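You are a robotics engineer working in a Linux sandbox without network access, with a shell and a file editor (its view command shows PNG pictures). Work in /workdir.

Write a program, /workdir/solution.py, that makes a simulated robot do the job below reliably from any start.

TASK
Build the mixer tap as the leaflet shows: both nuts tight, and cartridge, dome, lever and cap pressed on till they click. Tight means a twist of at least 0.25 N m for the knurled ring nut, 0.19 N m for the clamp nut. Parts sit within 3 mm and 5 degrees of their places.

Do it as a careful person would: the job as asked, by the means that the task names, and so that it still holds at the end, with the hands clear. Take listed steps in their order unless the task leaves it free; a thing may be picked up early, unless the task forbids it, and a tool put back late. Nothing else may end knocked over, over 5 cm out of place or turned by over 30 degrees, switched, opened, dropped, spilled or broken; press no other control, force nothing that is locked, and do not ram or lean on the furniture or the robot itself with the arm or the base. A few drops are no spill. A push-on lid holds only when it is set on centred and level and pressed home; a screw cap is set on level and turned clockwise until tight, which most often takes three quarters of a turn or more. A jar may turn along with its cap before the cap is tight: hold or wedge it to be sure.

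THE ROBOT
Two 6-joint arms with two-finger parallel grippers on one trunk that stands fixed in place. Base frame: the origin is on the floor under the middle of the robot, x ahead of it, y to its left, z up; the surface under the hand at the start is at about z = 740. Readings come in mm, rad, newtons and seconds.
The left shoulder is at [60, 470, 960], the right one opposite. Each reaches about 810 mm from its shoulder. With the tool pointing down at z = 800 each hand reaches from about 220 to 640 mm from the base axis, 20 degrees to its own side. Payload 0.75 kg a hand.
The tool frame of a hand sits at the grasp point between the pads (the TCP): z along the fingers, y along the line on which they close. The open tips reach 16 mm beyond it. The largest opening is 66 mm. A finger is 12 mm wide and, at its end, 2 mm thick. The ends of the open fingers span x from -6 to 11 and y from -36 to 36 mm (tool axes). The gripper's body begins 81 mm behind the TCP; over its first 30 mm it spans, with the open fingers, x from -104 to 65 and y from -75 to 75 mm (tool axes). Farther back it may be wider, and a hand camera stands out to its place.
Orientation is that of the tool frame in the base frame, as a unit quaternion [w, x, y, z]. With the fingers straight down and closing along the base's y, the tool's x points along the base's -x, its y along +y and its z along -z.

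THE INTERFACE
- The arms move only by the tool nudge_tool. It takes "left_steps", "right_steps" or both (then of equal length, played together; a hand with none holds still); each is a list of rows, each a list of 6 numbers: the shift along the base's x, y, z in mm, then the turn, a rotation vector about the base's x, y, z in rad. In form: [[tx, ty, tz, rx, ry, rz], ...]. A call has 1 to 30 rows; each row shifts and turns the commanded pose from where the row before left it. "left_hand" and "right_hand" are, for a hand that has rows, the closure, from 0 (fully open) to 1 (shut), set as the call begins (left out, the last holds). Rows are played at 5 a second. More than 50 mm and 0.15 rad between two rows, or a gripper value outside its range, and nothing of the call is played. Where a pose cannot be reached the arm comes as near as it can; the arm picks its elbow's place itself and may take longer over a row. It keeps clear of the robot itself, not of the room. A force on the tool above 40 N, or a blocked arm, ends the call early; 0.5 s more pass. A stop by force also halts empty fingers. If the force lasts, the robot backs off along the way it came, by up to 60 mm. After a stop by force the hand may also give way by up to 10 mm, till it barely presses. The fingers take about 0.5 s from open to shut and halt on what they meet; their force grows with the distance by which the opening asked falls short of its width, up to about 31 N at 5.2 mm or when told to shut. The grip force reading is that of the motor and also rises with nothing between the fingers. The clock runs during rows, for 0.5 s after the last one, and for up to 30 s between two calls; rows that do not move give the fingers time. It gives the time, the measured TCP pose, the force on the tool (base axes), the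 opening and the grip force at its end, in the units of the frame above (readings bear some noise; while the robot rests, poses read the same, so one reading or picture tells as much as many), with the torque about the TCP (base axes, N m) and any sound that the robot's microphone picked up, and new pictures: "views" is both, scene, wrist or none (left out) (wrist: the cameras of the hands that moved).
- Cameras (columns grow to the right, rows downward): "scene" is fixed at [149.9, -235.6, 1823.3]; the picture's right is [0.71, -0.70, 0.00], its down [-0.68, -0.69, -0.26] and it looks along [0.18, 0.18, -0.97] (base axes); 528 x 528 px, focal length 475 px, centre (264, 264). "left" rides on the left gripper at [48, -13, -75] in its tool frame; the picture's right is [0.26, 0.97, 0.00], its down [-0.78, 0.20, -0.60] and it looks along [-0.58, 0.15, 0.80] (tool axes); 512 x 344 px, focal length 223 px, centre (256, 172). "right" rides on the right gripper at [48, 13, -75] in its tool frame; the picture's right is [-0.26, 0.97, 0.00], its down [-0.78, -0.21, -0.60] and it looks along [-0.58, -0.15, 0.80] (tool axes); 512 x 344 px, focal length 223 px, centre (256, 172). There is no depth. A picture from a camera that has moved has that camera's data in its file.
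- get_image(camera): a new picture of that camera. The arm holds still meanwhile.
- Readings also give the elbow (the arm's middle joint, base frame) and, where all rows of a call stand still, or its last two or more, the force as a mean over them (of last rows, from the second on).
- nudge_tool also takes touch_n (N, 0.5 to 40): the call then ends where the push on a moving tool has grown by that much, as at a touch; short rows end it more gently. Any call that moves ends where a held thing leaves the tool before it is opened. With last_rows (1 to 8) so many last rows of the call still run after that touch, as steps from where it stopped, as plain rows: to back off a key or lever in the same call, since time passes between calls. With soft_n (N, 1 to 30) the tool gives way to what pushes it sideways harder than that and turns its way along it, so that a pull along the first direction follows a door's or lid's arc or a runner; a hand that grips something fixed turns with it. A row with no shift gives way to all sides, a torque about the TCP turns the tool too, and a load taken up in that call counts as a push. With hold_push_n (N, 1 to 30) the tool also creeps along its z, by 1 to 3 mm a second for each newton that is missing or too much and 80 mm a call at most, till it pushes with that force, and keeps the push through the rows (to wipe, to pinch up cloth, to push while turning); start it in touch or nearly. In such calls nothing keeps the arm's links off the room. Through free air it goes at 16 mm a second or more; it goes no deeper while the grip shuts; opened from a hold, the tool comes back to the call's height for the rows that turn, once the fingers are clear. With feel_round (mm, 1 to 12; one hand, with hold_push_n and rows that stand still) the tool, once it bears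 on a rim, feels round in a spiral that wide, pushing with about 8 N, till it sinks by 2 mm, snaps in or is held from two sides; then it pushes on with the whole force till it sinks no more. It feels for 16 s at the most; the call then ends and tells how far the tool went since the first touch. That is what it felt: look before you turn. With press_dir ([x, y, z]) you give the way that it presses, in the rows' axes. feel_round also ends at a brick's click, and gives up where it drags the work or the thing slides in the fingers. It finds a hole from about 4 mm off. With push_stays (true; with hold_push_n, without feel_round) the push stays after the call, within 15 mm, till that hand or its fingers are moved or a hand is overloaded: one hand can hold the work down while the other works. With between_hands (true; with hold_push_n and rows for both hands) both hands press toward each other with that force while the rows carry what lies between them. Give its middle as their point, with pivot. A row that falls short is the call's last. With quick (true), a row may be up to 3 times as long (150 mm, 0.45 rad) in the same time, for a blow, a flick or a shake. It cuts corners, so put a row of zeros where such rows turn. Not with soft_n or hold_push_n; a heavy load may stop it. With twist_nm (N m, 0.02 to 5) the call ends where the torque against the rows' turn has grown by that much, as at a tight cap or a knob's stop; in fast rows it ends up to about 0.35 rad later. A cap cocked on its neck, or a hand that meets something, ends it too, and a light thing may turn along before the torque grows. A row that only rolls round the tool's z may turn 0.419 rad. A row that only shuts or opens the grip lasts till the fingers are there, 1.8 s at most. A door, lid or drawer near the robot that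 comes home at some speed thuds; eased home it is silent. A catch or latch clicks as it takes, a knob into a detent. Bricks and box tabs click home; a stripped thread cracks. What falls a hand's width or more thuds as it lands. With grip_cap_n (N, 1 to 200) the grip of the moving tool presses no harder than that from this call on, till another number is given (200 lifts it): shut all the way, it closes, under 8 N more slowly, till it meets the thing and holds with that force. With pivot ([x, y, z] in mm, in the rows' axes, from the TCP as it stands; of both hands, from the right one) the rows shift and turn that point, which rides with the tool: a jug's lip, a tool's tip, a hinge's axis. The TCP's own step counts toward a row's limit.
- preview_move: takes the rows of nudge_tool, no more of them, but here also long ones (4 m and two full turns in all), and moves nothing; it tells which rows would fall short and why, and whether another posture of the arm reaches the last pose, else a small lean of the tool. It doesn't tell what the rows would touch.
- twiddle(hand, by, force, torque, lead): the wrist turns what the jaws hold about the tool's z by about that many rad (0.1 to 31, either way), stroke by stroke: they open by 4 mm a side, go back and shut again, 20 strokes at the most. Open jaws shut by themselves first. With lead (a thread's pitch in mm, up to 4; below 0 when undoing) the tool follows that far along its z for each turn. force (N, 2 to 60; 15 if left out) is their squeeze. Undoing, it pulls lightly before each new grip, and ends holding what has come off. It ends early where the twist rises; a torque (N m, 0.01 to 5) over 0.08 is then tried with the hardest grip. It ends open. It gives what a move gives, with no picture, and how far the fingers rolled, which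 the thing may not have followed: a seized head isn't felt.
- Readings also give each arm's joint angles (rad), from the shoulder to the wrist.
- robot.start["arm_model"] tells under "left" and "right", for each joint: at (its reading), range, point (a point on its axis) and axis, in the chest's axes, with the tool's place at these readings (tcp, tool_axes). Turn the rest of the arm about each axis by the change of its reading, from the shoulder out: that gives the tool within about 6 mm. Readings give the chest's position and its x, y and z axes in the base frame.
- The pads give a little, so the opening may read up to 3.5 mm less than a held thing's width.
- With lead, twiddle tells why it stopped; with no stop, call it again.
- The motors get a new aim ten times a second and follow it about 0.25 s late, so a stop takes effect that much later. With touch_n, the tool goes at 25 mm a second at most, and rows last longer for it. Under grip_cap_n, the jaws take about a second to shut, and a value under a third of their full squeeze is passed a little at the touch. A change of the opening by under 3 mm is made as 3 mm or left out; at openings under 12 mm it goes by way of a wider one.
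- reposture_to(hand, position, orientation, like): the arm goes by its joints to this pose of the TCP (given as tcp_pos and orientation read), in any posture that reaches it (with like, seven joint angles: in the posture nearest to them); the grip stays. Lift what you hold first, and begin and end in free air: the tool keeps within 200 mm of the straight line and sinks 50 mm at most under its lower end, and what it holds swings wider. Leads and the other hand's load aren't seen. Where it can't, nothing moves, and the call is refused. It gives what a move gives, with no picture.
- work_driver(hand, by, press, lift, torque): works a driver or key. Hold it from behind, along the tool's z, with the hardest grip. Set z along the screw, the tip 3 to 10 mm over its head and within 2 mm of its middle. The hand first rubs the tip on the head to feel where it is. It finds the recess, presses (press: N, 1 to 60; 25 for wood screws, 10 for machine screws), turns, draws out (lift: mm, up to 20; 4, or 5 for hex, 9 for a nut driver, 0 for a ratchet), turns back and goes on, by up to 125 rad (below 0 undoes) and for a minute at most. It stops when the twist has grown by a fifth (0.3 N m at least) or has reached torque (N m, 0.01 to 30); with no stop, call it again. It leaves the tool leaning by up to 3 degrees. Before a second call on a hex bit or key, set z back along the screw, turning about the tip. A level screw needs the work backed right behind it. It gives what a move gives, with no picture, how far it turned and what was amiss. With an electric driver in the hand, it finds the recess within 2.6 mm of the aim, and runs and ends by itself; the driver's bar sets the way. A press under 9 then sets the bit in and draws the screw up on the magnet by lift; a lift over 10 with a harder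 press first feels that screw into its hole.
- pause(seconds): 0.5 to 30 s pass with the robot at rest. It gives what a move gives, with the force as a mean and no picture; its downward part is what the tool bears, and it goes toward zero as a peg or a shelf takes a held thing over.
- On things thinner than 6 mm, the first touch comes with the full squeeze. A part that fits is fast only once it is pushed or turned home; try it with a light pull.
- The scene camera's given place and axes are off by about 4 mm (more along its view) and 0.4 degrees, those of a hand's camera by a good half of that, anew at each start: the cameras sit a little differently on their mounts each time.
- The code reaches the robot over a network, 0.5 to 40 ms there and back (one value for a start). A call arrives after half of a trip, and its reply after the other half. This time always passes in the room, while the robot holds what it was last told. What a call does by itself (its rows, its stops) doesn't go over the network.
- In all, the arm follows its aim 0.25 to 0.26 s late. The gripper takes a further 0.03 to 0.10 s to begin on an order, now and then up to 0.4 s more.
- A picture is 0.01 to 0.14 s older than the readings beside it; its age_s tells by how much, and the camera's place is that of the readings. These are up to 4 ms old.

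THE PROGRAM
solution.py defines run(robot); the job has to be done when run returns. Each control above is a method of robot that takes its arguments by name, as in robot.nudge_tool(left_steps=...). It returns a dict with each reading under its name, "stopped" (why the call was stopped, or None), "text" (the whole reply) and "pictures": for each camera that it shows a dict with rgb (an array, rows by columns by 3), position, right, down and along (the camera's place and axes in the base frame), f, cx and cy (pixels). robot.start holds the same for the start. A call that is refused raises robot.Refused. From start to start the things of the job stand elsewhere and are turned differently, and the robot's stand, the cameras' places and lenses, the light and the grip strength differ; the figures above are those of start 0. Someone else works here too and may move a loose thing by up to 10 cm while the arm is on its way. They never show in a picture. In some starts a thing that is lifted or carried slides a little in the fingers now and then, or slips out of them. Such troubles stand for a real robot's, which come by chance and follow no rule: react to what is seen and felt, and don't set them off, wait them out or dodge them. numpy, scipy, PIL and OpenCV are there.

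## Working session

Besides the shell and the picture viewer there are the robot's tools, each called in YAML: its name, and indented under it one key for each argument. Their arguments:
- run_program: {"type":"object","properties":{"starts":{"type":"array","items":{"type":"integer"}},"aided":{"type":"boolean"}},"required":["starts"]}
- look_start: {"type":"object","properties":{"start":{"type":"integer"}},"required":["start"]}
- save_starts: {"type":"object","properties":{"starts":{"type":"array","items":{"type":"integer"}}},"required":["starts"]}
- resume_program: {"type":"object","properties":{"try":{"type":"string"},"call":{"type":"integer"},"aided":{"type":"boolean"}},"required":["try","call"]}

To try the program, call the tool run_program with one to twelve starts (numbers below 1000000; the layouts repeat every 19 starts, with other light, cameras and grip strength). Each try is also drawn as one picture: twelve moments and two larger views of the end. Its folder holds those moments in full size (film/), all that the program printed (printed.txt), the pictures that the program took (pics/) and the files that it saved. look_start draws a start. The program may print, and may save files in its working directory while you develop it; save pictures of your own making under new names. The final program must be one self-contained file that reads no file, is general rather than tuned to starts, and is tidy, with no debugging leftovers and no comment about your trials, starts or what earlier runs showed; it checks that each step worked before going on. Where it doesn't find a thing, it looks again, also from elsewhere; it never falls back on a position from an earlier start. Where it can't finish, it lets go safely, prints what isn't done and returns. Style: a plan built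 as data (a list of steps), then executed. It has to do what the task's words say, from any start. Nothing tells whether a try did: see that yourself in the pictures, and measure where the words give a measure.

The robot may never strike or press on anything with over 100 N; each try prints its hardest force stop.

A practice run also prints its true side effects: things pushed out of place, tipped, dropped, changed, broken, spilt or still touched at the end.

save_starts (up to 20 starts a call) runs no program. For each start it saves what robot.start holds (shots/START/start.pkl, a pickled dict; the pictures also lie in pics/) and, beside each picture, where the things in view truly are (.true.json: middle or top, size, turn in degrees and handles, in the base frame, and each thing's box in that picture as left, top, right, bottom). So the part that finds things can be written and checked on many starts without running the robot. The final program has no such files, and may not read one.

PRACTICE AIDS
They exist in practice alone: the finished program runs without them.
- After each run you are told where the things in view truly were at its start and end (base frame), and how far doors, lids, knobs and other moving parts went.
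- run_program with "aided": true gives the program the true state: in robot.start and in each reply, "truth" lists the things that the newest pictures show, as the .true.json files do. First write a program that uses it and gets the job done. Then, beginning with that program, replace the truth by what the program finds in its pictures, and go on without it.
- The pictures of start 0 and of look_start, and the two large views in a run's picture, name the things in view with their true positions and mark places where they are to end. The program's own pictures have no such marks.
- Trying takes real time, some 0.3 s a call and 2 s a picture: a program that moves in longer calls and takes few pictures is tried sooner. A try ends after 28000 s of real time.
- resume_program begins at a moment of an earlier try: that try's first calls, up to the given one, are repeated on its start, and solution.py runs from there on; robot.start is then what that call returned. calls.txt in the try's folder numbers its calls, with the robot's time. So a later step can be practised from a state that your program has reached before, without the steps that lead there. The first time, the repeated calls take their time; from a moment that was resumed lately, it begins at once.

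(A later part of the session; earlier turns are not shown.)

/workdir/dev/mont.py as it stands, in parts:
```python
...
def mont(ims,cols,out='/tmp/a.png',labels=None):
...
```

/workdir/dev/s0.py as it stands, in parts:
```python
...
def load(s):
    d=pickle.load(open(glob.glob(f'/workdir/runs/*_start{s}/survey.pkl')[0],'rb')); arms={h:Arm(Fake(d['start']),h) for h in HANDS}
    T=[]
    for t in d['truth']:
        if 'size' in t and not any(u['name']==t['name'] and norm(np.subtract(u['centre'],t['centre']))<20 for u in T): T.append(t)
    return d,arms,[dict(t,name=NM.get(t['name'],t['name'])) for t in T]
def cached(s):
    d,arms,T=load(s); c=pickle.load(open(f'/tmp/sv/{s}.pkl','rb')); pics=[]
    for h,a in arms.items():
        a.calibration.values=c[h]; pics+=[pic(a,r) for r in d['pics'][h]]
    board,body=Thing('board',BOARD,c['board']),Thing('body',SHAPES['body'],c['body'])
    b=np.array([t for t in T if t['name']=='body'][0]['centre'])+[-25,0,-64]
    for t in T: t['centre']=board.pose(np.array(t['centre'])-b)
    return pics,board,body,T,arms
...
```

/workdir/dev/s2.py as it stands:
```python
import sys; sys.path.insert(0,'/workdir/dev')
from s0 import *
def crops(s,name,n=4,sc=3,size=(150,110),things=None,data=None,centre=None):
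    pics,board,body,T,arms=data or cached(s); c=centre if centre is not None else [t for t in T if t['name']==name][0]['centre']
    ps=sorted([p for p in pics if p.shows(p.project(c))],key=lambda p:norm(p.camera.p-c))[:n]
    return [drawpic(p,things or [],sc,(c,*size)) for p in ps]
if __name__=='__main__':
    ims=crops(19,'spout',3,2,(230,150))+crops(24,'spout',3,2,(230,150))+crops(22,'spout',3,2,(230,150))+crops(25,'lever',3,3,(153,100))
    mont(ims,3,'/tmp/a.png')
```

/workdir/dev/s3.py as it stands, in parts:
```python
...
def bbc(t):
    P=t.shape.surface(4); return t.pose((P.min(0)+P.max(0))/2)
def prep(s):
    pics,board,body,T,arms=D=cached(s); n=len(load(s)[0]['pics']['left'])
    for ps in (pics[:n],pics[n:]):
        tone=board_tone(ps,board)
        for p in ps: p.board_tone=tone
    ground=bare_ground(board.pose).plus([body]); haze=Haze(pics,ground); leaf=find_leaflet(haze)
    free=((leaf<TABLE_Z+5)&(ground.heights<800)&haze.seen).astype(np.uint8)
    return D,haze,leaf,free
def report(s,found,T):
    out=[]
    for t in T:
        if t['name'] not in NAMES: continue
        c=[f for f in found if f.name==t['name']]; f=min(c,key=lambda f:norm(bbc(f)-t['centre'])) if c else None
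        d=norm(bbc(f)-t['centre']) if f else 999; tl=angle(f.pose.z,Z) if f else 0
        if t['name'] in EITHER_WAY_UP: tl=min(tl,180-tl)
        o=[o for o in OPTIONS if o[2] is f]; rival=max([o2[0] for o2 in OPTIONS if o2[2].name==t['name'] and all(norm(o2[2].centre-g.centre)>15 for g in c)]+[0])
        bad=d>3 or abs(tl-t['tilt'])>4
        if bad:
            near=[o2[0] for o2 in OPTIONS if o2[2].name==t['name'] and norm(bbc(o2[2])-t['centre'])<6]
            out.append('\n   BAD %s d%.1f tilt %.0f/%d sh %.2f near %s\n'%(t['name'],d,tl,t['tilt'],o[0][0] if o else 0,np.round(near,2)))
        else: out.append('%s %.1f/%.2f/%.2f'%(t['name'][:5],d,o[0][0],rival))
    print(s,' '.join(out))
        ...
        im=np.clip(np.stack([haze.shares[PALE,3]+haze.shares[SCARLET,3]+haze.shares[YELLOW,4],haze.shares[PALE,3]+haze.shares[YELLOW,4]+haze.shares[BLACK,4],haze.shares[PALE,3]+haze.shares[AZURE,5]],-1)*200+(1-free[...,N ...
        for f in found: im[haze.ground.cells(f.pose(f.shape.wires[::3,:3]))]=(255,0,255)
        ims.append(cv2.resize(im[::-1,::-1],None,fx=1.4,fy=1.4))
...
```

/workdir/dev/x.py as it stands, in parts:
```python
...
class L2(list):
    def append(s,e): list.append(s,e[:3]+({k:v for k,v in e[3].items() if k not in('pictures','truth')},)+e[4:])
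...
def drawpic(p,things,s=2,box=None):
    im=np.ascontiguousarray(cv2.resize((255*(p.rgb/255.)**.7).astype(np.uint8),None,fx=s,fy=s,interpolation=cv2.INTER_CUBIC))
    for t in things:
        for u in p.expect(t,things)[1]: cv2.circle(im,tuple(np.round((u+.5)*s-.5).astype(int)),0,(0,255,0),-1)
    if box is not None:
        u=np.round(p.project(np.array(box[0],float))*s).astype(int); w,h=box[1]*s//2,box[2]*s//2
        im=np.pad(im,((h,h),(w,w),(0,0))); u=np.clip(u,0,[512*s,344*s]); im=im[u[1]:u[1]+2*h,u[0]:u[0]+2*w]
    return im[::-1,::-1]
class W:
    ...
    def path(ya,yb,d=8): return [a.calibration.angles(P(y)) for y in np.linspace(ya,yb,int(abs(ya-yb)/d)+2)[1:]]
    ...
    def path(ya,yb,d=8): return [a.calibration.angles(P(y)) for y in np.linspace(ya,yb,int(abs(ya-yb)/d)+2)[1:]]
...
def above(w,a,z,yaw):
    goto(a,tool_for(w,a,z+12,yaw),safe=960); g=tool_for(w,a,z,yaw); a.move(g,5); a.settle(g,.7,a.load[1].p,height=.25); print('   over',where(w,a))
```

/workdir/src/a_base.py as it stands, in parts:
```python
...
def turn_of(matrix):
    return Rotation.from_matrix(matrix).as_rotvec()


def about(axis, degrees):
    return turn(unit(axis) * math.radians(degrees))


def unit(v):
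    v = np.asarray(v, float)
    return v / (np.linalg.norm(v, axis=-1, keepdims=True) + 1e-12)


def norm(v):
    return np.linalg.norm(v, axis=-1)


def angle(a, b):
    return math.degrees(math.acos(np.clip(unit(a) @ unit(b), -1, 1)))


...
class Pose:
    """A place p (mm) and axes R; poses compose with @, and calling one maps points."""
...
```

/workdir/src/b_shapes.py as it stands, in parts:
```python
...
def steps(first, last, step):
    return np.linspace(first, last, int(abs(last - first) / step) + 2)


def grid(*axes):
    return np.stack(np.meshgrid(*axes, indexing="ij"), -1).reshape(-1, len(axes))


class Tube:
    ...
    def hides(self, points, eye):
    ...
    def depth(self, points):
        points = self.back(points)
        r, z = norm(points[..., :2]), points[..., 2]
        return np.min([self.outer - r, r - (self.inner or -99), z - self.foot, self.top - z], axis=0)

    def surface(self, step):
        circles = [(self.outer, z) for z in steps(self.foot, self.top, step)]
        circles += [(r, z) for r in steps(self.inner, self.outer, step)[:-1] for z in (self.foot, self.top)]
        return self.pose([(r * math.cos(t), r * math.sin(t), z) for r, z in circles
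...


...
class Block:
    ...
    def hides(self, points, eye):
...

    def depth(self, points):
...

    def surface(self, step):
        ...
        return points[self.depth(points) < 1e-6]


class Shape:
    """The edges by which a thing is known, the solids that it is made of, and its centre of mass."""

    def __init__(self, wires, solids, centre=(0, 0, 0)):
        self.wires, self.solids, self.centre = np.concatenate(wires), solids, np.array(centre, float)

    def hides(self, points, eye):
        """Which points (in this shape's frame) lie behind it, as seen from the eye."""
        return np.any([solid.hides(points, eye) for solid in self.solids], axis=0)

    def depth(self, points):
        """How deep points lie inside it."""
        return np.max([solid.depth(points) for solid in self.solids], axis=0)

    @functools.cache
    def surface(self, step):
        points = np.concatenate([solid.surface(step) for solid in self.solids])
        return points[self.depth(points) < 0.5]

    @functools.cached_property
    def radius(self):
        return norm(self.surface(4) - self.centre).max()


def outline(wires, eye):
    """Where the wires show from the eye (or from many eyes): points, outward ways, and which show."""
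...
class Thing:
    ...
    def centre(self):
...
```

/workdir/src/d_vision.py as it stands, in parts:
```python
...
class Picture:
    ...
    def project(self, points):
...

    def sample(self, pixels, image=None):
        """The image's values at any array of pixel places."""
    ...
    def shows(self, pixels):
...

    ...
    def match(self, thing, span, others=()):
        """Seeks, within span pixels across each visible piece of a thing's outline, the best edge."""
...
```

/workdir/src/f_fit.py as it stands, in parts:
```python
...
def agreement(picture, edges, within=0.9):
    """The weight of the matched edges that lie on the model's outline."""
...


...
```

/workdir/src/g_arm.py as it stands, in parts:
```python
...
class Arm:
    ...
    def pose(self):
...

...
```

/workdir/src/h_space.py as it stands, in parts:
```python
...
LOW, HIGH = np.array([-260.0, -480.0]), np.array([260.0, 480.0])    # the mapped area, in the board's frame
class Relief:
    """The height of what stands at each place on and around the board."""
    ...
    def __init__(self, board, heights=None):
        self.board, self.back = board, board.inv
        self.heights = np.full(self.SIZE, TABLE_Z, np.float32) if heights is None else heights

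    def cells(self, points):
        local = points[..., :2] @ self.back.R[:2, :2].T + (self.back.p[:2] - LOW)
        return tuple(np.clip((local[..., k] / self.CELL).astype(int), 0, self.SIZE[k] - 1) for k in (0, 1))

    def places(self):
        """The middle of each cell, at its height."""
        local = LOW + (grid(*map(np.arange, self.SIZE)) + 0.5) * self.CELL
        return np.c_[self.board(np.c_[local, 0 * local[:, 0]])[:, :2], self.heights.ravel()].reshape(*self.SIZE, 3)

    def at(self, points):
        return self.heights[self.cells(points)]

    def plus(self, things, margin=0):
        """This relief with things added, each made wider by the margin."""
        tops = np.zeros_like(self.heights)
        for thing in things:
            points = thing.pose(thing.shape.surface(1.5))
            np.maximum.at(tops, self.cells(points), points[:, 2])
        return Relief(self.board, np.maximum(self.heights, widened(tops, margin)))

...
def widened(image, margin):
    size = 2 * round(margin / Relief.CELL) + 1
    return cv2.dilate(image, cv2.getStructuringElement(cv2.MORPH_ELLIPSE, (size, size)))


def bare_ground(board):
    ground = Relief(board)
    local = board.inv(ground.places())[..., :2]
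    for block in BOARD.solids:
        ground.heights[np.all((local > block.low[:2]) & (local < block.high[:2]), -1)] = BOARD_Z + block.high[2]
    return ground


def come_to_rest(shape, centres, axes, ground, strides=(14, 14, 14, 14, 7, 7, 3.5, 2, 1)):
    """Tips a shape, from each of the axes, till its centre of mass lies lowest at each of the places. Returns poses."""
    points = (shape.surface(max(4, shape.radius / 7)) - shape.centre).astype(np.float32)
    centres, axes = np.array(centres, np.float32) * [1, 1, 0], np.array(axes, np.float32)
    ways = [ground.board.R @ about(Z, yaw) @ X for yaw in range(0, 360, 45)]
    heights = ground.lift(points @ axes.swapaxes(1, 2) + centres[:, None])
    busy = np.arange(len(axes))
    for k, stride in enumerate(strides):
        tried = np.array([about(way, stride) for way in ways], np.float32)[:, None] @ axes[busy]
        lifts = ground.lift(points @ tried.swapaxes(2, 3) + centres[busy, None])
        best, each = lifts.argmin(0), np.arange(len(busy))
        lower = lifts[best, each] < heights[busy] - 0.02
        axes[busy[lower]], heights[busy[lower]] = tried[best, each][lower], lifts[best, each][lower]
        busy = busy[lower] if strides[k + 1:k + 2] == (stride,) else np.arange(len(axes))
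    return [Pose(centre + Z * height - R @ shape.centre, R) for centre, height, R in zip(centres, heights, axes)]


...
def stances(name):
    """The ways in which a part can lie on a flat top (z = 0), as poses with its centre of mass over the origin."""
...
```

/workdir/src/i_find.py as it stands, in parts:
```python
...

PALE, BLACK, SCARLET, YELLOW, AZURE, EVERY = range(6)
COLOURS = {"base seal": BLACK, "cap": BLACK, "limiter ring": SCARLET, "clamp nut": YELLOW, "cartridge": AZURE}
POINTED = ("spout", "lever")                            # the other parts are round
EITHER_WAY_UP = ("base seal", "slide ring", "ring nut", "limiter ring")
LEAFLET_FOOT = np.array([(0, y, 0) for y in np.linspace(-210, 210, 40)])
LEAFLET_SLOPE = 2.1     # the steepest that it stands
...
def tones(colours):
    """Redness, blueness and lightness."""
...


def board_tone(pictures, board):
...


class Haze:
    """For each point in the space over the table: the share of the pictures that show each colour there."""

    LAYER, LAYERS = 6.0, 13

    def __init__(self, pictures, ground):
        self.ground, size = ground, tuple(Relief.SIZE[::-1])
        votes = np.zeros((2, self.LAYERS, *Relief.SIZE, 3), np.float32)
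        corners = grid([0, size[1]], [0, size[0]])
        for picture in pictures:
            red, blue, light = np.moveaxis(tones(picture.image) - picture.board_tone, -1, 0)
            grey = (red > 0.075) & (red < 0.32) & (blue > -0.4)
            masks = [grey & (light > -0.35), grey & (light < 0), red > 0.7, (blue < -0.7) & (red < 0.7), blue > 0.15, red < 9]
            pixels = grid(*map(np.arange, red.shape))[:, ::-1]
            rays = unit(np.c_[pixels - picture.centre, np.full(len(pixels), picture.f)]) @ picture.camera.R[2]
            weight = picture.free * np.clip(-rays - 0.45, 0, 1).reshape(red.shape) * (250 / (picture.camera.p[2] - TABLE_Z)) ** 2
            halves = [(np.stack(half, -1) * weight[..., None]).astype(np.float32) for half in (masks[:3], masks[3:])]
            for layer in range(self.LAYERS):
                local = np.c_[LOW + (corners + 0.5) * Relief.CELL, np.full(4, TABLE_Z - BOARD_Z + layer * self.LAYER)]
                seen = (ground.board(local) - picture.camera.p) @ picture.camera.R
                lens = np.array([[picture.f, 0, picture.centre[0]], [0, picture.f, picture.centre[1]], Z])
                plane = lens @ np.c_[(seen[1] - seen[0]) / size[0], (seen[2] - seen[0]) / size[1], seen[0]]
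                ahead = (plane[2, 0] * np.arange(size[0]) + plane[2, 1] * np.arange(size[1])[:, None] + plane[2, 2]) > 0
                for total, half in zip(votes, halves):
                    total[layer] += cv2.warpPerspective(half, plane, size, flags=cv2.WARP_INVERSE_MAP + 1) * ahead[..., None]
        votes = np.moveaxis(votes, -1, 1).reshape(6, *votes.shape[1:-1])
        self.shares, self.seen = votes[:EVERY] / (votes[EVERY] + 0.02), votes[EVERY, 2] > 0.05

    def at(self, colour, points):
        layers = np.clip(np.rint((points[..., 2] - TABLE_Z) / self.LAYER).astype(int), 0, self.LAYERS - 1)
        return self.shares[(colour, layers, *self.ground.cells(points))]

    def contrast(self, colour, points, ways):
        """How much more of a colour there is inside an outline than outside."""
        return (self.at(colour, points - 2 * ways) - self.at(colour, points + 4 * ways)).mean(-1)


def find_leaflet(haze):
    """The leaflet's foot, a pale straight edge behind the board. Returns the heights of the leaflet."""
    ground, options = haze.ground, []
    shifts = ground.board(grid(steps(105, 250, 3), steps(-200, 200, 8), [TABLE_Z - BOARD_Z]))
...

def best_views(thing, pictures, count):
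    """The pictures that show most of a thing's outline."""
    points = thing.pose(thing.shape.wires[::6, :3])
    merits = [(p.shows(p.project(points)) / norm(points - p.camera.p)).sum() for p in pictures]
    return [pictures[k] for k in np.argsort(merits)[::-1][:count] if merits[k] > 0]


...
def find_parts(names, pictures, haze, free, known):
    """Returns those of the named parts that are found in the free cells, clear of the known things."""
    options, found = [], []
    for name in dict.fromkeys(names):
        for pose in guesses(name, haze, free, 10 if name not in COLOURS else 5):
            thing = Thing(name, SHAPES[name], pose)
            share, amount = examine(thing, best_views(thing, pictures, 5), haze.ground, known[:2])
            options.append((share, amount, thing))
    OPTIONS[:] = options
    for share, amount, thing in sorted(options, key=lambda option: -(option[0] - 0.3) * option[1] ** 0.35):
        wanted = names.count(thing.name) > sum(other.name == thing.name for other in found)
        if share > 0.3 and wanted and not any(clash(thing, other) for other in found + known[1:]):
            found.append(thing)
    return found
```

```bash
cd /workdir; export OMP_NUM_THREADS=1 OPENBLAS_NUM_THREADS=1
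cat > /tmp/t.py <<'E'
import sys; sys.path.insert(0,'/workdir/dev')
from s3 import *
import cProfile,pstats
print({n:len(s.surface(max(4,s.radius/7))) for n,s in SHAPES.items()})
for n in ('spout','lever','cartridge','dome'): print(n,{k:(round(angle(p.z,Z)),p.p) for k,p in stances(n).items()})
pr=cProfile.Profile(); pr.enable()
(pics,board,body,T,arms),haze,leaf,free=prep(22)
found=find_parts(['lever','cap','dome'],pics,haze,free,[board,body])
pr.disable(); pstats.Stats(pr).sort_stats('cumtime').print_stats(22)
E
python3 /tmp/t.py | cut -c1-170 | grep -v '^$'
```

```text
{'body': 479, 'base seal': 333, 'base ring': 628, 'slide ring': 328, 'spout': 220, 'ring nut': 376, 'cartridge': 394, 'clamp nut': 706, 'limiter ring': 180, 'dome': 722, 
spout {'upright': (7, array([63.5 , -0.  ,  3.27])), 'on its side': (90, array([59.77, 33.04, 28.13])), 'on its other side': (90, array([ 59.77, -33.04,  28.13])), 'upsid
lever {'upright': (0, array([16.,  0.,  0.])), 'on its side': (90, array([15.91, 11.99, 21.71])), 'on its other side': (90, array([ 15.91, -11.99,  21.71])), 'upside down
cartridge {'upright': (0, array([0., 0., 0.])), 'on its side': (90, array([-0.  , 24.  , 17.37])), 'on its other side': (90, array([ -0.  , -24.  ,  17.37])), 'upside dow
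dome {'upright': (0, array([0., 0., 0.])), 'on its side': (90, array([-0.  , 17.  , 27.93])), 'on its other side': (90, array([  0.  , -17.  ,  27.93])), 'upside down': (
         924375 function calls (924361 primitive calls) in 56.233 seconds
   Ordered by: cumulative time
   List reduced from 371 to 22 due to restriction <22>
   ncalls  tottime  percall  cumtime  percall filename:lineno(function)
        1    0.003    0.003   52.808   52.808 /workdir/src/i_find.py:150(find_parts)
        3    5.788    1.929   51.279   17.093 /workdir/src/i_find.py:100(guesses)
     2103    5.370    0.003   43.082    0.020 /workdir/src/i_find.py:71(contrast)
     4206   13.933    0.003   37.290    0.009 /workdir/src/i_find.py:67(at)
     4868   12.198    0.003   22.246    0.005 /workdir/src/h_space.py:18(cells)
    14604    4.153    0.000   10.049    0.001 /workdir/src/h_space.py:20(<genexpr>)
    19888    4.219    0.000    4.219    0.000 {method 'astype' of 'numpy.ndarray' objects}
    19290    0.027    0.000    3.909    0.000 {method 'clip' of 'numpy.ndarray' objects}
        1    0.004    0.004    3.425    3.425 /workdir/dev/s3.py:6(prep)
        1    1.008    1.008    2.745    2.745 /workdir/src/i_find.py:44(__init__)
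       61    0.797    0.013    2.589    0.042 /workdir/src/h_space.py:56(come_to_rest)
      611    0.167    0.000    1.634    0.003 /workdir/src/h_space.py:38(lift)
       25    0.002    0.000    1.490    0.060 /workdir/src/i_find.py:130(examine)
      661    0.279    0.000    1.434    0.002 /workdir/src/h_space.py:27(at)
      468    1.334    0.003    1.334    0.003 {warpPerspective}
       50    0.024    0.000    1.072    0.021 /workdir/src/f_fit.py:26(fit)
      368    0.045    0.000    0.811    0.002 /workdir/src/d_vision.py:67(expect)
      276    0.051    0.000    0.771    0.003 /workdir/src/d_vision.py:87(match)
    60608    0.678    0.000    0.678    0.000 {method 'reduce' of 'numpy.ufunc' objects}
```

View /tmp/a.png

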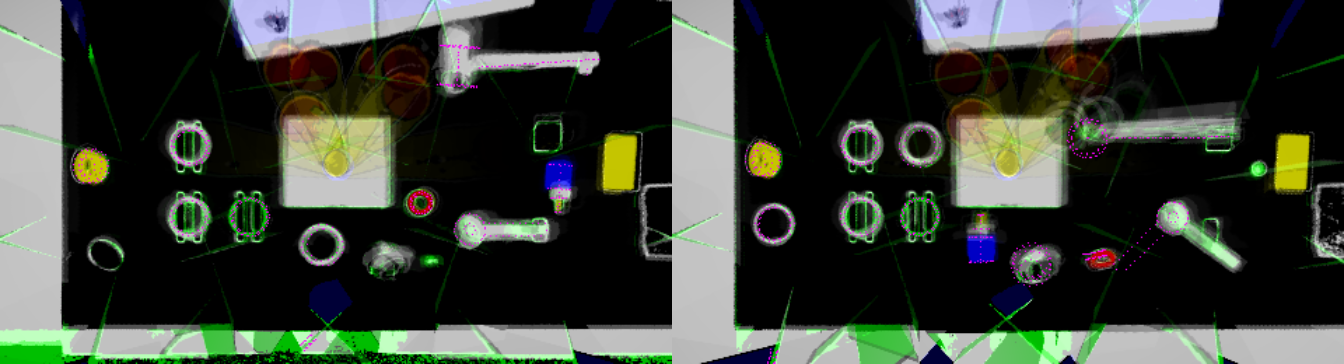

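```bash
cd /workdir; export OMP_NUM_THREADS=1 OPENBLAS_NUM_THREADS=1
python3 - <<'E'
s=open('src/h_space.py').read()
s=s.replace('''        local = points[..., :2] @ self.back.R[:2, :2].T + (self.back.p[:2] - LOW)
        return tuple(np.clip((local[..., k] / self.CELL).astype(int), 0, self.SIZE[k] - 1) for k in (0, 1))
''','''        """The numbers of the cells under points."""
        rows, columns = (np.clip(points[..., 0] * a + points[..., 1] * b + c, 0, size - 1).astype(np.int32)
                         for (a, b, c), size in zip(self.scale, self.SIZE))
        return rows * np.int32(self.SIZE[1]) + columns
''').replace("self.board, self.back = board, board.inv","self.board, self.scale = board, np.float32(np.c_[board.R.T[:2, :2], board.inv.p[:2] - LOW] / self.CELL)")
s=s.replace("return self.heights[self.cells(points)]","return self.heights.take(self.cells(points))").replace("np.maximum.at(tops, self.cells(points), points[:, 2])","np.maximum.at(tops.reshape(-1), self.cells(points), np.float32(points[:, 2]))")
s=s.replace('''    def places(self):
''','''    @functools.cached_property
    def places(self):
''').replace("ground.places())[..., :2]","Relief(board).places)[..., :2]")
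s=s.replace("shape.surface(max(4, shape.radius / 7))","shape.surface(max(4, min(shape.radius / 5, 10)))")
s=s.replace("np.array(centres, np.float32) * [1, 1, 0]","np.float32(np.multiply(centres, [1, 1, 0]))")
open('src/h_space.py','w').write(s)
s=open('src/i_find.py').read()
a=s.index('class Haze:'); b=s.index('def best_views')
s=s[:a]+'''class Haze:
    """For each point in the space over the table: the share of the pictures that show each colour there."""

    LAYER, LAYERS = 6.0, 15

    def __init__(self, pictures, ground):
        self.ground, (rows, columns) = ground, Relief.SIZE
        votes = np.zeros((2, self.LAYERS, rows, columns, 4), np.float32)
        for picture in pictures:
            red, blue, light = np.moveaxis(tones(picture.image) - picture.board_tone, -1, 0)
            grey = (red > 0.075) & (red < 0.32) & (blue > -0.4)
            masks = np.stack([grey & (light > -0.35), grey & (light < 0.2), grey & (light > 0.65), red > 0.7,
                              (blue < -0.7) & (red < 0.7), blue > 0.15, (red < 0.075) & (abs(blue + 0.1) < 0.25), red < 9], -1)
            rays = unit(np.c_[grid(*map(np.arange, red.shape))[:, ::-1] - picture.centre, np.full(red.size, picture.f)])
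            weight = np.clip(-rays @ picture.camera.R[2] - 0.45, 0, 1).reshape(red.shape) * widened(picture.free, -12)
            masks = masks * np.float32(weight[..., None] * (250 / (picture.camera.p[2] - TABLE_Z)) ** 2)
            halves = [np.ascontiguousarray(half) for half in np.split(masks, 2, -1)]
            lens = np.array([[picture.f, 0, picture.centre[0]], [0, picture.f, picture.centre[1]], Z]) @ picture.camera.R.T
            for layer in range(self.LAYERS):
                first = ground.board([*LOW + Relief.CELL / 2, TABLE_Z - BOARD_Z + layer * self.LAYER]) - picture.camera.p
                plane = lens @ np.c_[ground.board.R[:, 1::-1] * Relief.CELL, first]
                ahead = np.uint8(plane[2, 0] * np.arange(columns) + plane[2, 1] * np.arange(rows)[:, None] > -plane[2, 2])
                for total, half in zip(votes, halves):
                    seen = cv2.warpPerspective(half, plane, (columns, rows), flags=cv2.WARP_INVERSE_MAP | cv2.INTER_NEAREST)
                    cv2.add(total[layer], seen, total[layer], ahead)
        votes = np.moveaxis(votes, -1, 1).reshape(8, self.LAYERS, rows, columns)
        self.shares = votes[:EVERY] / (votes[EVERY] + 0.01)

    def voxels(self, points):
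        layers = np.clip(np.rint((points[..., 2] - TABLE_Z) / self.LAYER), 0, self.LAYERS - 1).astype(np.int32)
        return layers * np.int32(Relief.SIZE.prod()) + self.ground.cells(points)

    def contrast(self, colour, points, ways):
        """How much more of a colour there is inside an outline than outside."""
        return self.shares[colour].take(self.voxels(points - 2 * ways)) - self.shares[colour].take(self.voxels(points + 4 * ways))

    def scan(self, colour, points, ways, places):
        """The mean contrast of an outline about the origin, when it is put at each of the places."""
        origin, shares = self.ground.board([1, 1, TABLE_Z - BOARD_Z]), self.shares[colour]
        inside, outside = (self.voxels(origin + points + k * ways) - self.voxels(origin) for k in (-2, 4))
        voxels = self.voxels(places)[:, None]
        return (shares.take(voxels + inside, mode="clip") - shares.take(voxels + outside, mode="clip")).mean(1)


def find_leaflet(haze):
    """The leaflet's foot, a pale straight edge behind the board. Returns the heights of the leaflet."""
    ground, options = haze.ground, []
    places = ground.board(grid(steps(105, 250, 3), steps(-200, 200, 8), [TABLE_Z - BOARD_Z]))
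    ends = np.array([(x, y, 1.7 * x) for x in (5, 10, 15, 20) for y in (-210, 210)])
    points, ways = np.r_[LEAFLET_FOOT, ends], np.r_[LEAFLET_FOOT * 0 - X, unit(ends * Y)] * 1.5
    for yaw in np.arange(-24, 24.1, 1.5):
        R = ground.board.R @ about(Z, yaw)
        scores = haze.contrast(PALE, points @ R.T + places[:, None], ways @ R.T).mean(1)
        options.append((scores.max(), Pose(places[scores.argmax()], R)))
    score, foot = max(options, key=lambda option: option[0])
    local = foot.inv(ground.places)
    return TABLE_Z + np.clip(local[..., 0] * LEAFLET_SLOPE, 0, 280) * (abs(local[..., 1]) < 220) * (score > 0.15)


def skyline(shape, axes, count=48):
    """The numbers of some wires that show from above."""
    eye = axes.T @ Z * 400 + shape.centre
    points, ways, shown = outline(shape.wires, eye)
    rows = np.flatnonzero(shown & ~shape.hides(points + ways * 0.5, eye) & (shape.depth(points + 4 * ways) < 0))
    return rows[np.linspace(0, len(rows) - 1, count).astype(int)]


def guesses(name, haze, free):
    """For each stance of a part the poses, at rest, in which it fits the haze best. `free` marks the cells to try."""
    shape, colour, ground = SHAPES[name], COLOURS.get(name, PALE), haze.ground
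    hazy = widened((haze.shares[colour, :11].max(0) > 0.5) * free, min(shape.radius, 28))
    places = ground.places[::2, ::2][(hazy * free)[::2, ::2] > 0]
    for stance, rest in stances(name).items():
        if stance == "on its other side" and name not in POINTED or stance == "upside down" and name in EITHER_WAY_UP:
            continue
        wires, spins = shape.wires[skyline(shape, rest.R)], name in POINTED or "side" in stance
        points, ways, _ = outline(wires, rest.R[2] * 400 + shape.centre)
        turns = np.array([about(Z, yaw) for yaw in np.arange(0, 360, min(15, 700 / shape.radius) if spins else 360)])
        scores = np.array([haze.scan(colour, rest(points) @ R.T, ways @ (R @ rest.R).T, places) for R in turns])
        which, where = np.unravel_index(np.argsort(-scores, None)[:150 if spins else 900], scores.shape)
        if not len(where):
            return
        poses = come_to_rest(shape, places[where], turns[which] @ rest.R, ground)
        origins, axes = np.array([pose.p for pose in poses]), np.array([pose.R.T for pose in poses])
        points, ways, _ = outline(wires, axes[:, :, 2] * 400 + shape.centre)
        scores = haze.contrast(colour, points @ axes + origins[:, None], ways @ axes).mean(1)
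        marks = np.array([shape.centre, shape.centre + 20 * Z] + [-shape.radius * X] * (name in POINTED)) @ axes + origins[:, None]
        for _ in range(8 if stance == "upright" and colour == PALE else 3):
            best = scores.argmax()
            if scores[best] > 0.1:
                yield poses[best]
            scores[norm(marks - marks[best]).max(1) < 12] = 0


'''+s[b:]
s=s.replace("guesses(name, haze, free, 10 if name not in COLOURS else 5)","guesses(name, haze, free)").replace("PALE, BLACK, SCARLET, YELLOW, AZURE, EVERY = range(6)","PALE, BLACK, WHITE, SCARLET, YELLOW, AZURE, BARE, EVERY = range(8)").replace('''COLOURS = {"base seal": BLACK, "cap": BLACK, ''','''COLOURS = {"base seal": BLACK, "cap": BLACK, "slide ring": WHITE, ''')
s=s.replace("-(option[0] - 0.3) * option[1] ** 0.35","-(option[0] - 0.3) * option[1] ** 0.6")
open('src/i_find.py','w').write(s)
s=open('src/h_space.py').read()
s=s.replace('''    size = 2 * round(margin / Relief.CELL) + 1
    return cv2.dilate(image, cv2.getStructuringElement(cv2.MORPH_ELLIPSE, (size, size)))''','''    """An image's high values spread by a margin (mm), or its low ones if that is negative."""
    size = 2 * round(abs(margin) / Relief.CELL) + 1
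    return (cv2.dilate if margin > 0 else cv2.erode)(image, cv2.getStructuringElement(cv2.MORPH_ELLIPSE, (size, size)))''')
open('src/h_space.py','w').write(s)
s=open('dev/s3.py').read()
s=s.replace("free=((leaf<TABLE_Z+5)&(ground.heights<800)&haze.seen).astype(np.uint8)","bare=widened(widened(np.uint8(haze.shares[BARE,1]>.7),-6),6); free=widened(widened(bare,50),-50)*(leaf<TABLE_Z+5)*(ground.heights<800)")
s=s.replace("im[haze.ground.cells(f.pose(f.shape.wires[::3,:3]))]","im.reshape(-1,3)[haze.ground.cells(f.pose(f.shape.wires[::3,:3]))]")
s=s.replace("else: out.append('%s %.1f/%.2f/%.2f'%(t['name'][:5],d,o[0][0],rival))","elif o[0][0]<.55 or d>2.3: out.append('%s %.1f/%.2f/%.2f'%(t['name'],d,o[0][0],rival))").replace("near %s\\n'","near %s'")
open('dev/s3.py','w').write(s)
E
(python3 dev/s3.py 23 24 26 27 28 20 > /tmp/o2 2>&1 &  python3 dev/s3.py 19 21 22 25 ; wait; cat /tmp/o2)
```

```text
cpu 5.9 14.3 19 spout 2.5/0.42/0.28 
   BAD slide ring d100.1 tilt 0/0 sh 0.85 near [0.87] 
   BAD ring nut d193.2 tilt 1/25 sh 0.92 near [] dome 0.4/0.49/0.32 
   BAD cap d999.0 tilt 0/53 sh 0.00 near [0.3  0.21 0.22]
cpu 4.8 15.8 21 
   BAD slide ring d99.9 tilt 0/0 sh 0.82 near [0.8] spout 2.3/0.43/0.37 
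   BAD limiter ring d2.9 tilt 37/52 sh 0.41 near [0.41] 
   BAD ring nut d127.8 tilt 1/27 sh 0.97 near [0.28] 
   BAD cartridge d999.0 tilt 0/0 sh 0.00 near [] 
   BAD lever d999.0 tilt 0/0 sh 0.00 near [0.27]
cpu 5.0 14.3 22 
   BAD slide ring d100.1 tilt 0/0 sh 0.86 near [0.84] spout 2.3/0.65/0.55 
   BAD ring nut d122.4 tilt 0/0 sh 0.95 near [0.76]
cpu 4.3 14.0 25 spout 2.9/0.56/0.40 
   BAD slide ring d100.2 tilt 1/0 sh 0.87 near [0.82] 
   BAD ring nut d150.4 tilt 1/0 sh 0.94 near [0.79] 
   BAD lever d999.0 tilt 0/25 sh 0.00 near [0.25] 
   BAD cap d3.4 tilt 91/54 sh 0.40 near [0.4  0.36]
cpu 5.8 18.6 23 
   BAD base seal d999.0 tilt 0/0 sh 0.00 near [] 
   BAD slide ring d999.0 tilt 0/0 sh 0.00 near [] 
   BAD spout d5.5 tilt 3/0 sh 0.44 near [0.44 0.36 0.29] 
   BAD slide ring d999.0 tilt 0/0 sh 0.00 near [] 
   BAD limiter ring d999.0 tilt 0/32 sh 0.00 near [] 
   BAD ring nut d127.2 tilt 1/26 sh 0.90 near [0.68] 
   BAD clamp nut d1.1 tilt 7/0 sh 0.50 near [0.5] 
   BAD dome d999.0 tilt 0/0 sh 0.00 near [0.24] 
   BAD lever d5.4 tilt 1/0 sh 0.39 near [0.39] 
   BAD cap d3.1 tilt 0/0 sh 0.56 near [0.56]
cpu 5.6 16.9 24 
   BAD spout d999.0 tilt 0/90 sh 0.00 near [] 
   BAD slide ring d100.0 tilt 0/0 sh 0.81 near [0.86] 
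   BAD ring nut d167.9 tilt 0/0 sh 0.93 near [0.7]
cpu 5.3 18.2 26 
   BAD slide ring d100.2 tilt 1/0 sh 0.81 near [0.8] 
   BAD spout d4.1 tilt 1/0 sh 0.49 near [0.49 0.45 0.16] 
   BAD ring nut d138.4 tilt 1/23 sh 0.95 near [0.57] 
   BAD cartridge d999.0 tilt 0/0 sh 0.00 near [] 
   BAD cap d0.8 tilt 0/180 sh 0.77 near [0.77 0.42]
cpu 5.4 13.6 27 
   BAD slide ring d100.1 tilt 0/0 sh 0.82 near [0.81] 
   BAD ring nut d177.3 tilt 1/0 sh 0.96 near [0.67]
cpu 5.3 15.3 28 base seal 0.2/0.51/0.34 
   BAD slide ring d99.9 tilt 0/0 sh 0.84 near [0.81] spout 2.2/0.54/0.28 
   BAD ring nut d133.5 tilt 1/0 sh 0.93 near [0.55] 
   BAD cartridge d999.0 tilt 0/0 sh 0.00 near []
cpu 6.1 20.4 20 
   BAD slide ring d100.2 tilt 0/0 sh 0.87 near [0.85] 
   BAD ring nut d162.9 tilt 1/0 sh 0.94 near [0.77]
```

```bash
cd /workdir; export OMP_NUM_THREADS=1 OPENBLAS_NUM_THREADS=1
python3 - <<'E'
s=open('src/i_find.py').read()
s=s.replace('''def skyline(shape, axes, count=48):
    """The numbers of some wires that show from above."""''','''def skyline(shape, axes, colour, count=48):
    """The numbers of some wires that show from above and border on the colour."""''')
s=s.replace("    rows = np.flatnonzero(shown & ~shape.hides(points + ways * 0.5, eye) & (shape","    shown &= (colour == PALE) | np.all(shape.wires[:, 12:15] == shape.wires[0, 12:15], 1)\n    rows = np.flatnonzero(shown & ~shape.hides(points + ways * 0.5, eye) & (shape").replace("skyline(shape, rest.R)","skyline(shape, rest.R, colour)")
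s=s.replace("key=lambda option: -(option[0] - 0.3) * option[1] ** 0.6)","key=lambda option: -(option[0] - 0.3) * option[1] ** 0.5 * (1 + (option[2].name in COLOURS)))")
open('src/i_find.py','w').write(s)
E
cat > dev/s4.py <<'E'
import sys; sys.path.insert(0,'/workdir/dev')
from s3 import *
ims=[];lab=[]
for a in sys.argv[1:]:
    s,name=a.split(':'); D,haze,leaf,free=prep(int(s)); pics,board,body,T,arms=D
    find_parts([name],pics,haze,free,[board,body]); t=[t for t in T if t['name']==name][0]
    o=min(OPTIONS,key=lambda o:max(norm(bbc(o[2])-t['centre']),8)-o[0]); print(a,len(OPTIONS),'%.2f'%o[0],bbc(o[2])-t['centre'],angle(o[2].pose.z,Z),t['tilt'])
    sc,size={'spout':(1,(340,220)),'lever':(2,(170,110))}.get(name,(3,(113,73)))
    for p in best_views(o[2],pics,4): ims.append(drawpic(p,[o[2]],sc,(t['centre'],*size))); lab.append(a+' %.2f'%(agreement(p,e:=p.match(o[2],2))/(e.sought+.1)))
mont(ims,4,labels=lab)
E
python3 dev/s4.py 21:lever 25:lever 23:lever 24:spout 23:dome
```

```text
21:lever 17 0.27 [-5.33 -0.46  0.4 ] 4.301920659182096 0
25:lever 17 0.25 [-2.42  4.39 -1.45] 0.2747986089162923 25
23:lever 17 0.39 [-0.06  5.12  1.59] 1.4314544591305305 0
24:spout 17 0.19 [  2.9  -10.18   2.18] 6.865901539742227 90
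23:dome 14 0.24 [-1.34 -4.73 -2.12] 0.1743883575227243 0
```

View /tmp/a.png

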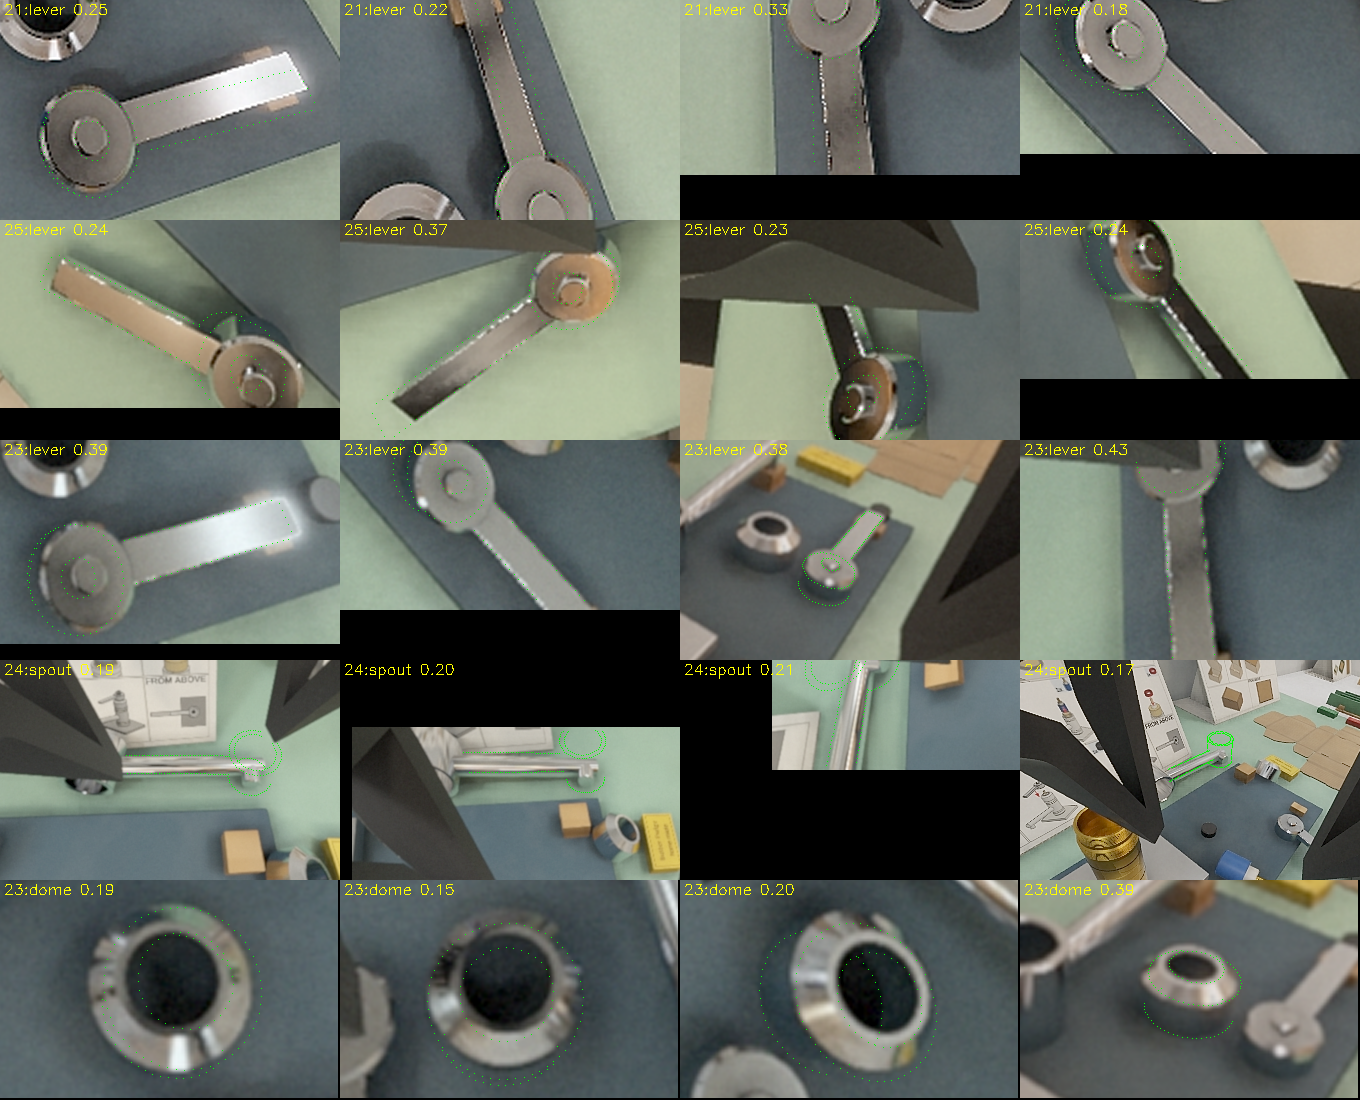

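```bash
cd /workdir; export OMP_NUM_THREADS=1 OPENBLAS_NUM_THREADS=1
cat > /tmp/t.py <<'E'
import sys; sys.path.insert(0,'/workdir/dev')
from s3 import *
ims=[]
for s in (23,24):
    D,haze,leaf,free=prep(s); pics,board,body,T,arms=D
    p=pics[-9]; t=tones(p.image)-p.board_tone; print(p.board_tone,pics[0].board_tone)
    ims+=[np.clip(128+t[...,0]*500,0,255).astype(np.uint8)[::-1,::-1,None].repeat(3,2)[:,30:-30]]
    ims+=[cv2.resize(np.clip(np.stack([haze.shares[PALE,5],haze.shares[BARE,1],free],-1)*[250,120,120],0,255).astype(np.uint8)[::-1,::-1],(452,245)), p.rgb[::-1,::-1][:,30:-30]]
mont(ims,3)
E
python3 /tmp/t.py
```

```text
[-0.15  0.03  4.2 ] [-0.06 -0.    4.13]
[-0.17  0.06  4.46] [-0.16  0.06  4.21]
```

View /tmp/a.png

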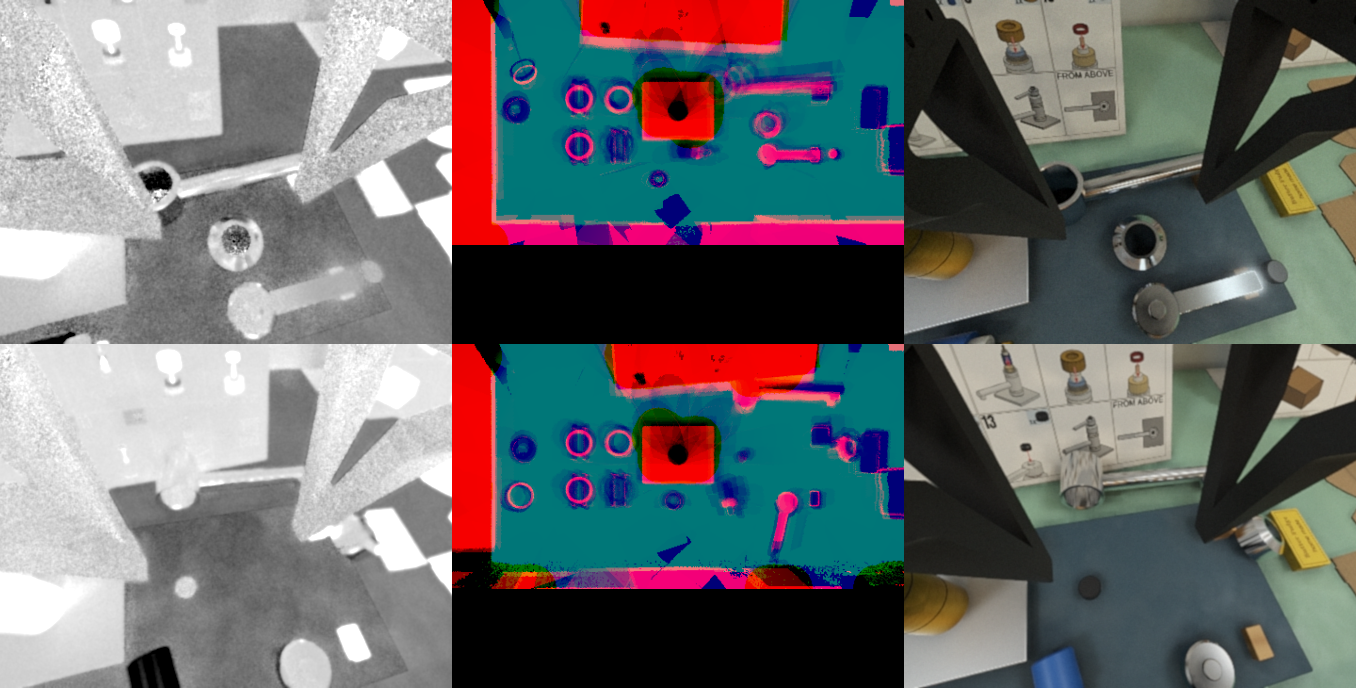

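```bash
cd /workdir; export OMP_NUM_THREADS=1 OPENBLAS_NUM_THREADS=1
cat > /tmp/t.py <<'E'
import sys; sys.path.insert(0,'/workdir/dev')
from s3 import *
for s in range(19,29):
    pics,board,body,T,arms=cached(s); n=len(load(s)[0]['pics']['left'])
    for ps in (pics[:n],pics[n:])[:1+(s==23)]:
        ref=board_tone(ps,board)
        def m(P):
            v=np.concatenate([tones(p.sample(p.project(P)))[p.shows(p.project(P))&(norm(P-p.camera.p)<380)] for p in ps]); return (np.median(v,0)-ref) if len(v) else 0
        def ring(n,r):
            t=[t for t in T if t['name']==n][0]; a=np.linspace(0,6,12); return m(t['centre']+np.c_[r*np.cos(a),r*np.sin(a),0*a+t['size'][2]/2-1])
        print(s,'plate',m(body.pose(grid(steps(-50,-30,10),steps(-60,60,10),[14]))),'table',m(board.pose(grid(steps(-200,-160,10),steps(-330,330,10),[-16]))),'slide',ring('slide ring',25),'seal',ring('base seal',25.5),'lim',ring('limiter ring',14), board.pose.p, np.degrees(turn_of(board.pose.R)))
E
python3 /tmp/t.py
```

```text
19 plate [ 0.18 -0.09  0.66] table [-0.04 -0.18  0.61] slide [ 0.19 -0.11  0.89] seal [ 0.19 -0.09 -0.69] lim [ 1.14 -0.11 -0.5 ] [422.9  -45.66 755.91] [ 0.14  0.02 -0.06]
20 plate [ 0.19 -0.1   0.62] table [-0.01 -0.21  0.82] slide [ 0.18 -0.11  1.01] seal [ 0.18 -0.08 -0.56] lim [ 1.16 -0.11 -0.26] [464.7  -99.87 755.99] [ 0.02  0.01 -0.04]
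21 plate [ 0.19 -0.12  0.65] table [-0.02 -0.23  0.74] slide [ 0.16 -0.12  0.95] seal [ 0.19 -0.1  -0.64] lim [ 0.87 -0.21 -0.51] [459.85 -92.76 755.77] [0.04 0.47 0.03]
22 plate [ 0.18 -0.1   0.63] table [ 0.01 -0.2   0.74] slide [ 0.16 -0.09  0.91] seal [ 0.18 -0.09 -0.56] lim [ 0.67 -0.18 -0.44] [471.8  -98.26 756.05] [-0.08  0.02 -0.26]
23 plate [ 0.16 -0.09  0.79] table [-0.01 -0.21  0.8 ] slide [ 0.16 -0.11  0.95] seal [ 0.18 -0.09 -0.56] lim [ 0.98 -0.23 -0.12] [ 462.64 -101.07  756.19] [-0.54 -0.04 -0.33]
23 plate [ 0.17 -0.08  0.69] table [-0.01 -0.2   0.83] slide [ 0.18 -0.11  0.86] seal [ 0.17 -0.08 -0.6 ] lim [ 1.16 -0.21 -0.44] [ 462.64 -101.07  756.19] [-0.54 -0.04 -0.33]
24 plate [ 0.18 -0.09  0.75] table [-0.05 -0.22  0.24] slide [ 0.19 -0.13  0.95] seal [ 0.18 -0.09 -0.64] lim [ 1.16 -0.13 -0.3 ] [376.57 -42.42 756.21] [ 0.12 -0.21 -0.39]
25 plate [ 0.18 -0.09  0.73] table [ 0.   -0.23  0.76] slide [ 0.17 -0.1   1.02] seal [ 0.19 -0.11 -0.62] lim 0 [462.61 -49.96 756.11] [ 0.07 -0.13 -0.18]
26 plate [ 0.18 -0.1   0.65] table [-0.02 -0.21  0.75] slide [ 0.17 -0.11  0.89] seal [ 0.17 -0.07 -0.54] lim [ 1.12 -0.11 -0.3 ] [475.23 -92.81 756.17] [ 0.13 -0.29 -0.02]
27 plate [ 0.19 -0.11  0.66] table [-0.02 -0.21  0.8 ] slide [ 0.16 -0.1   1.  ] seal [ 0.18 -0.09 -0.64] lim [ 1.29 -0.25 -0.59] [ 462.59 -107.13  755.74] [ 0.13  0.2  -0.03]
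28 plate [ 0.19 -0.11  0.55] table [-0.06 -0.21  0.59] slide [ 0.18 -0.12  0.99] seal [ 0.19 -0.1  -0.76] lim [ 1.16 -0.12 -0.53] [410.22   6.77 755.66] [-0.1   0.33  0.03]
```

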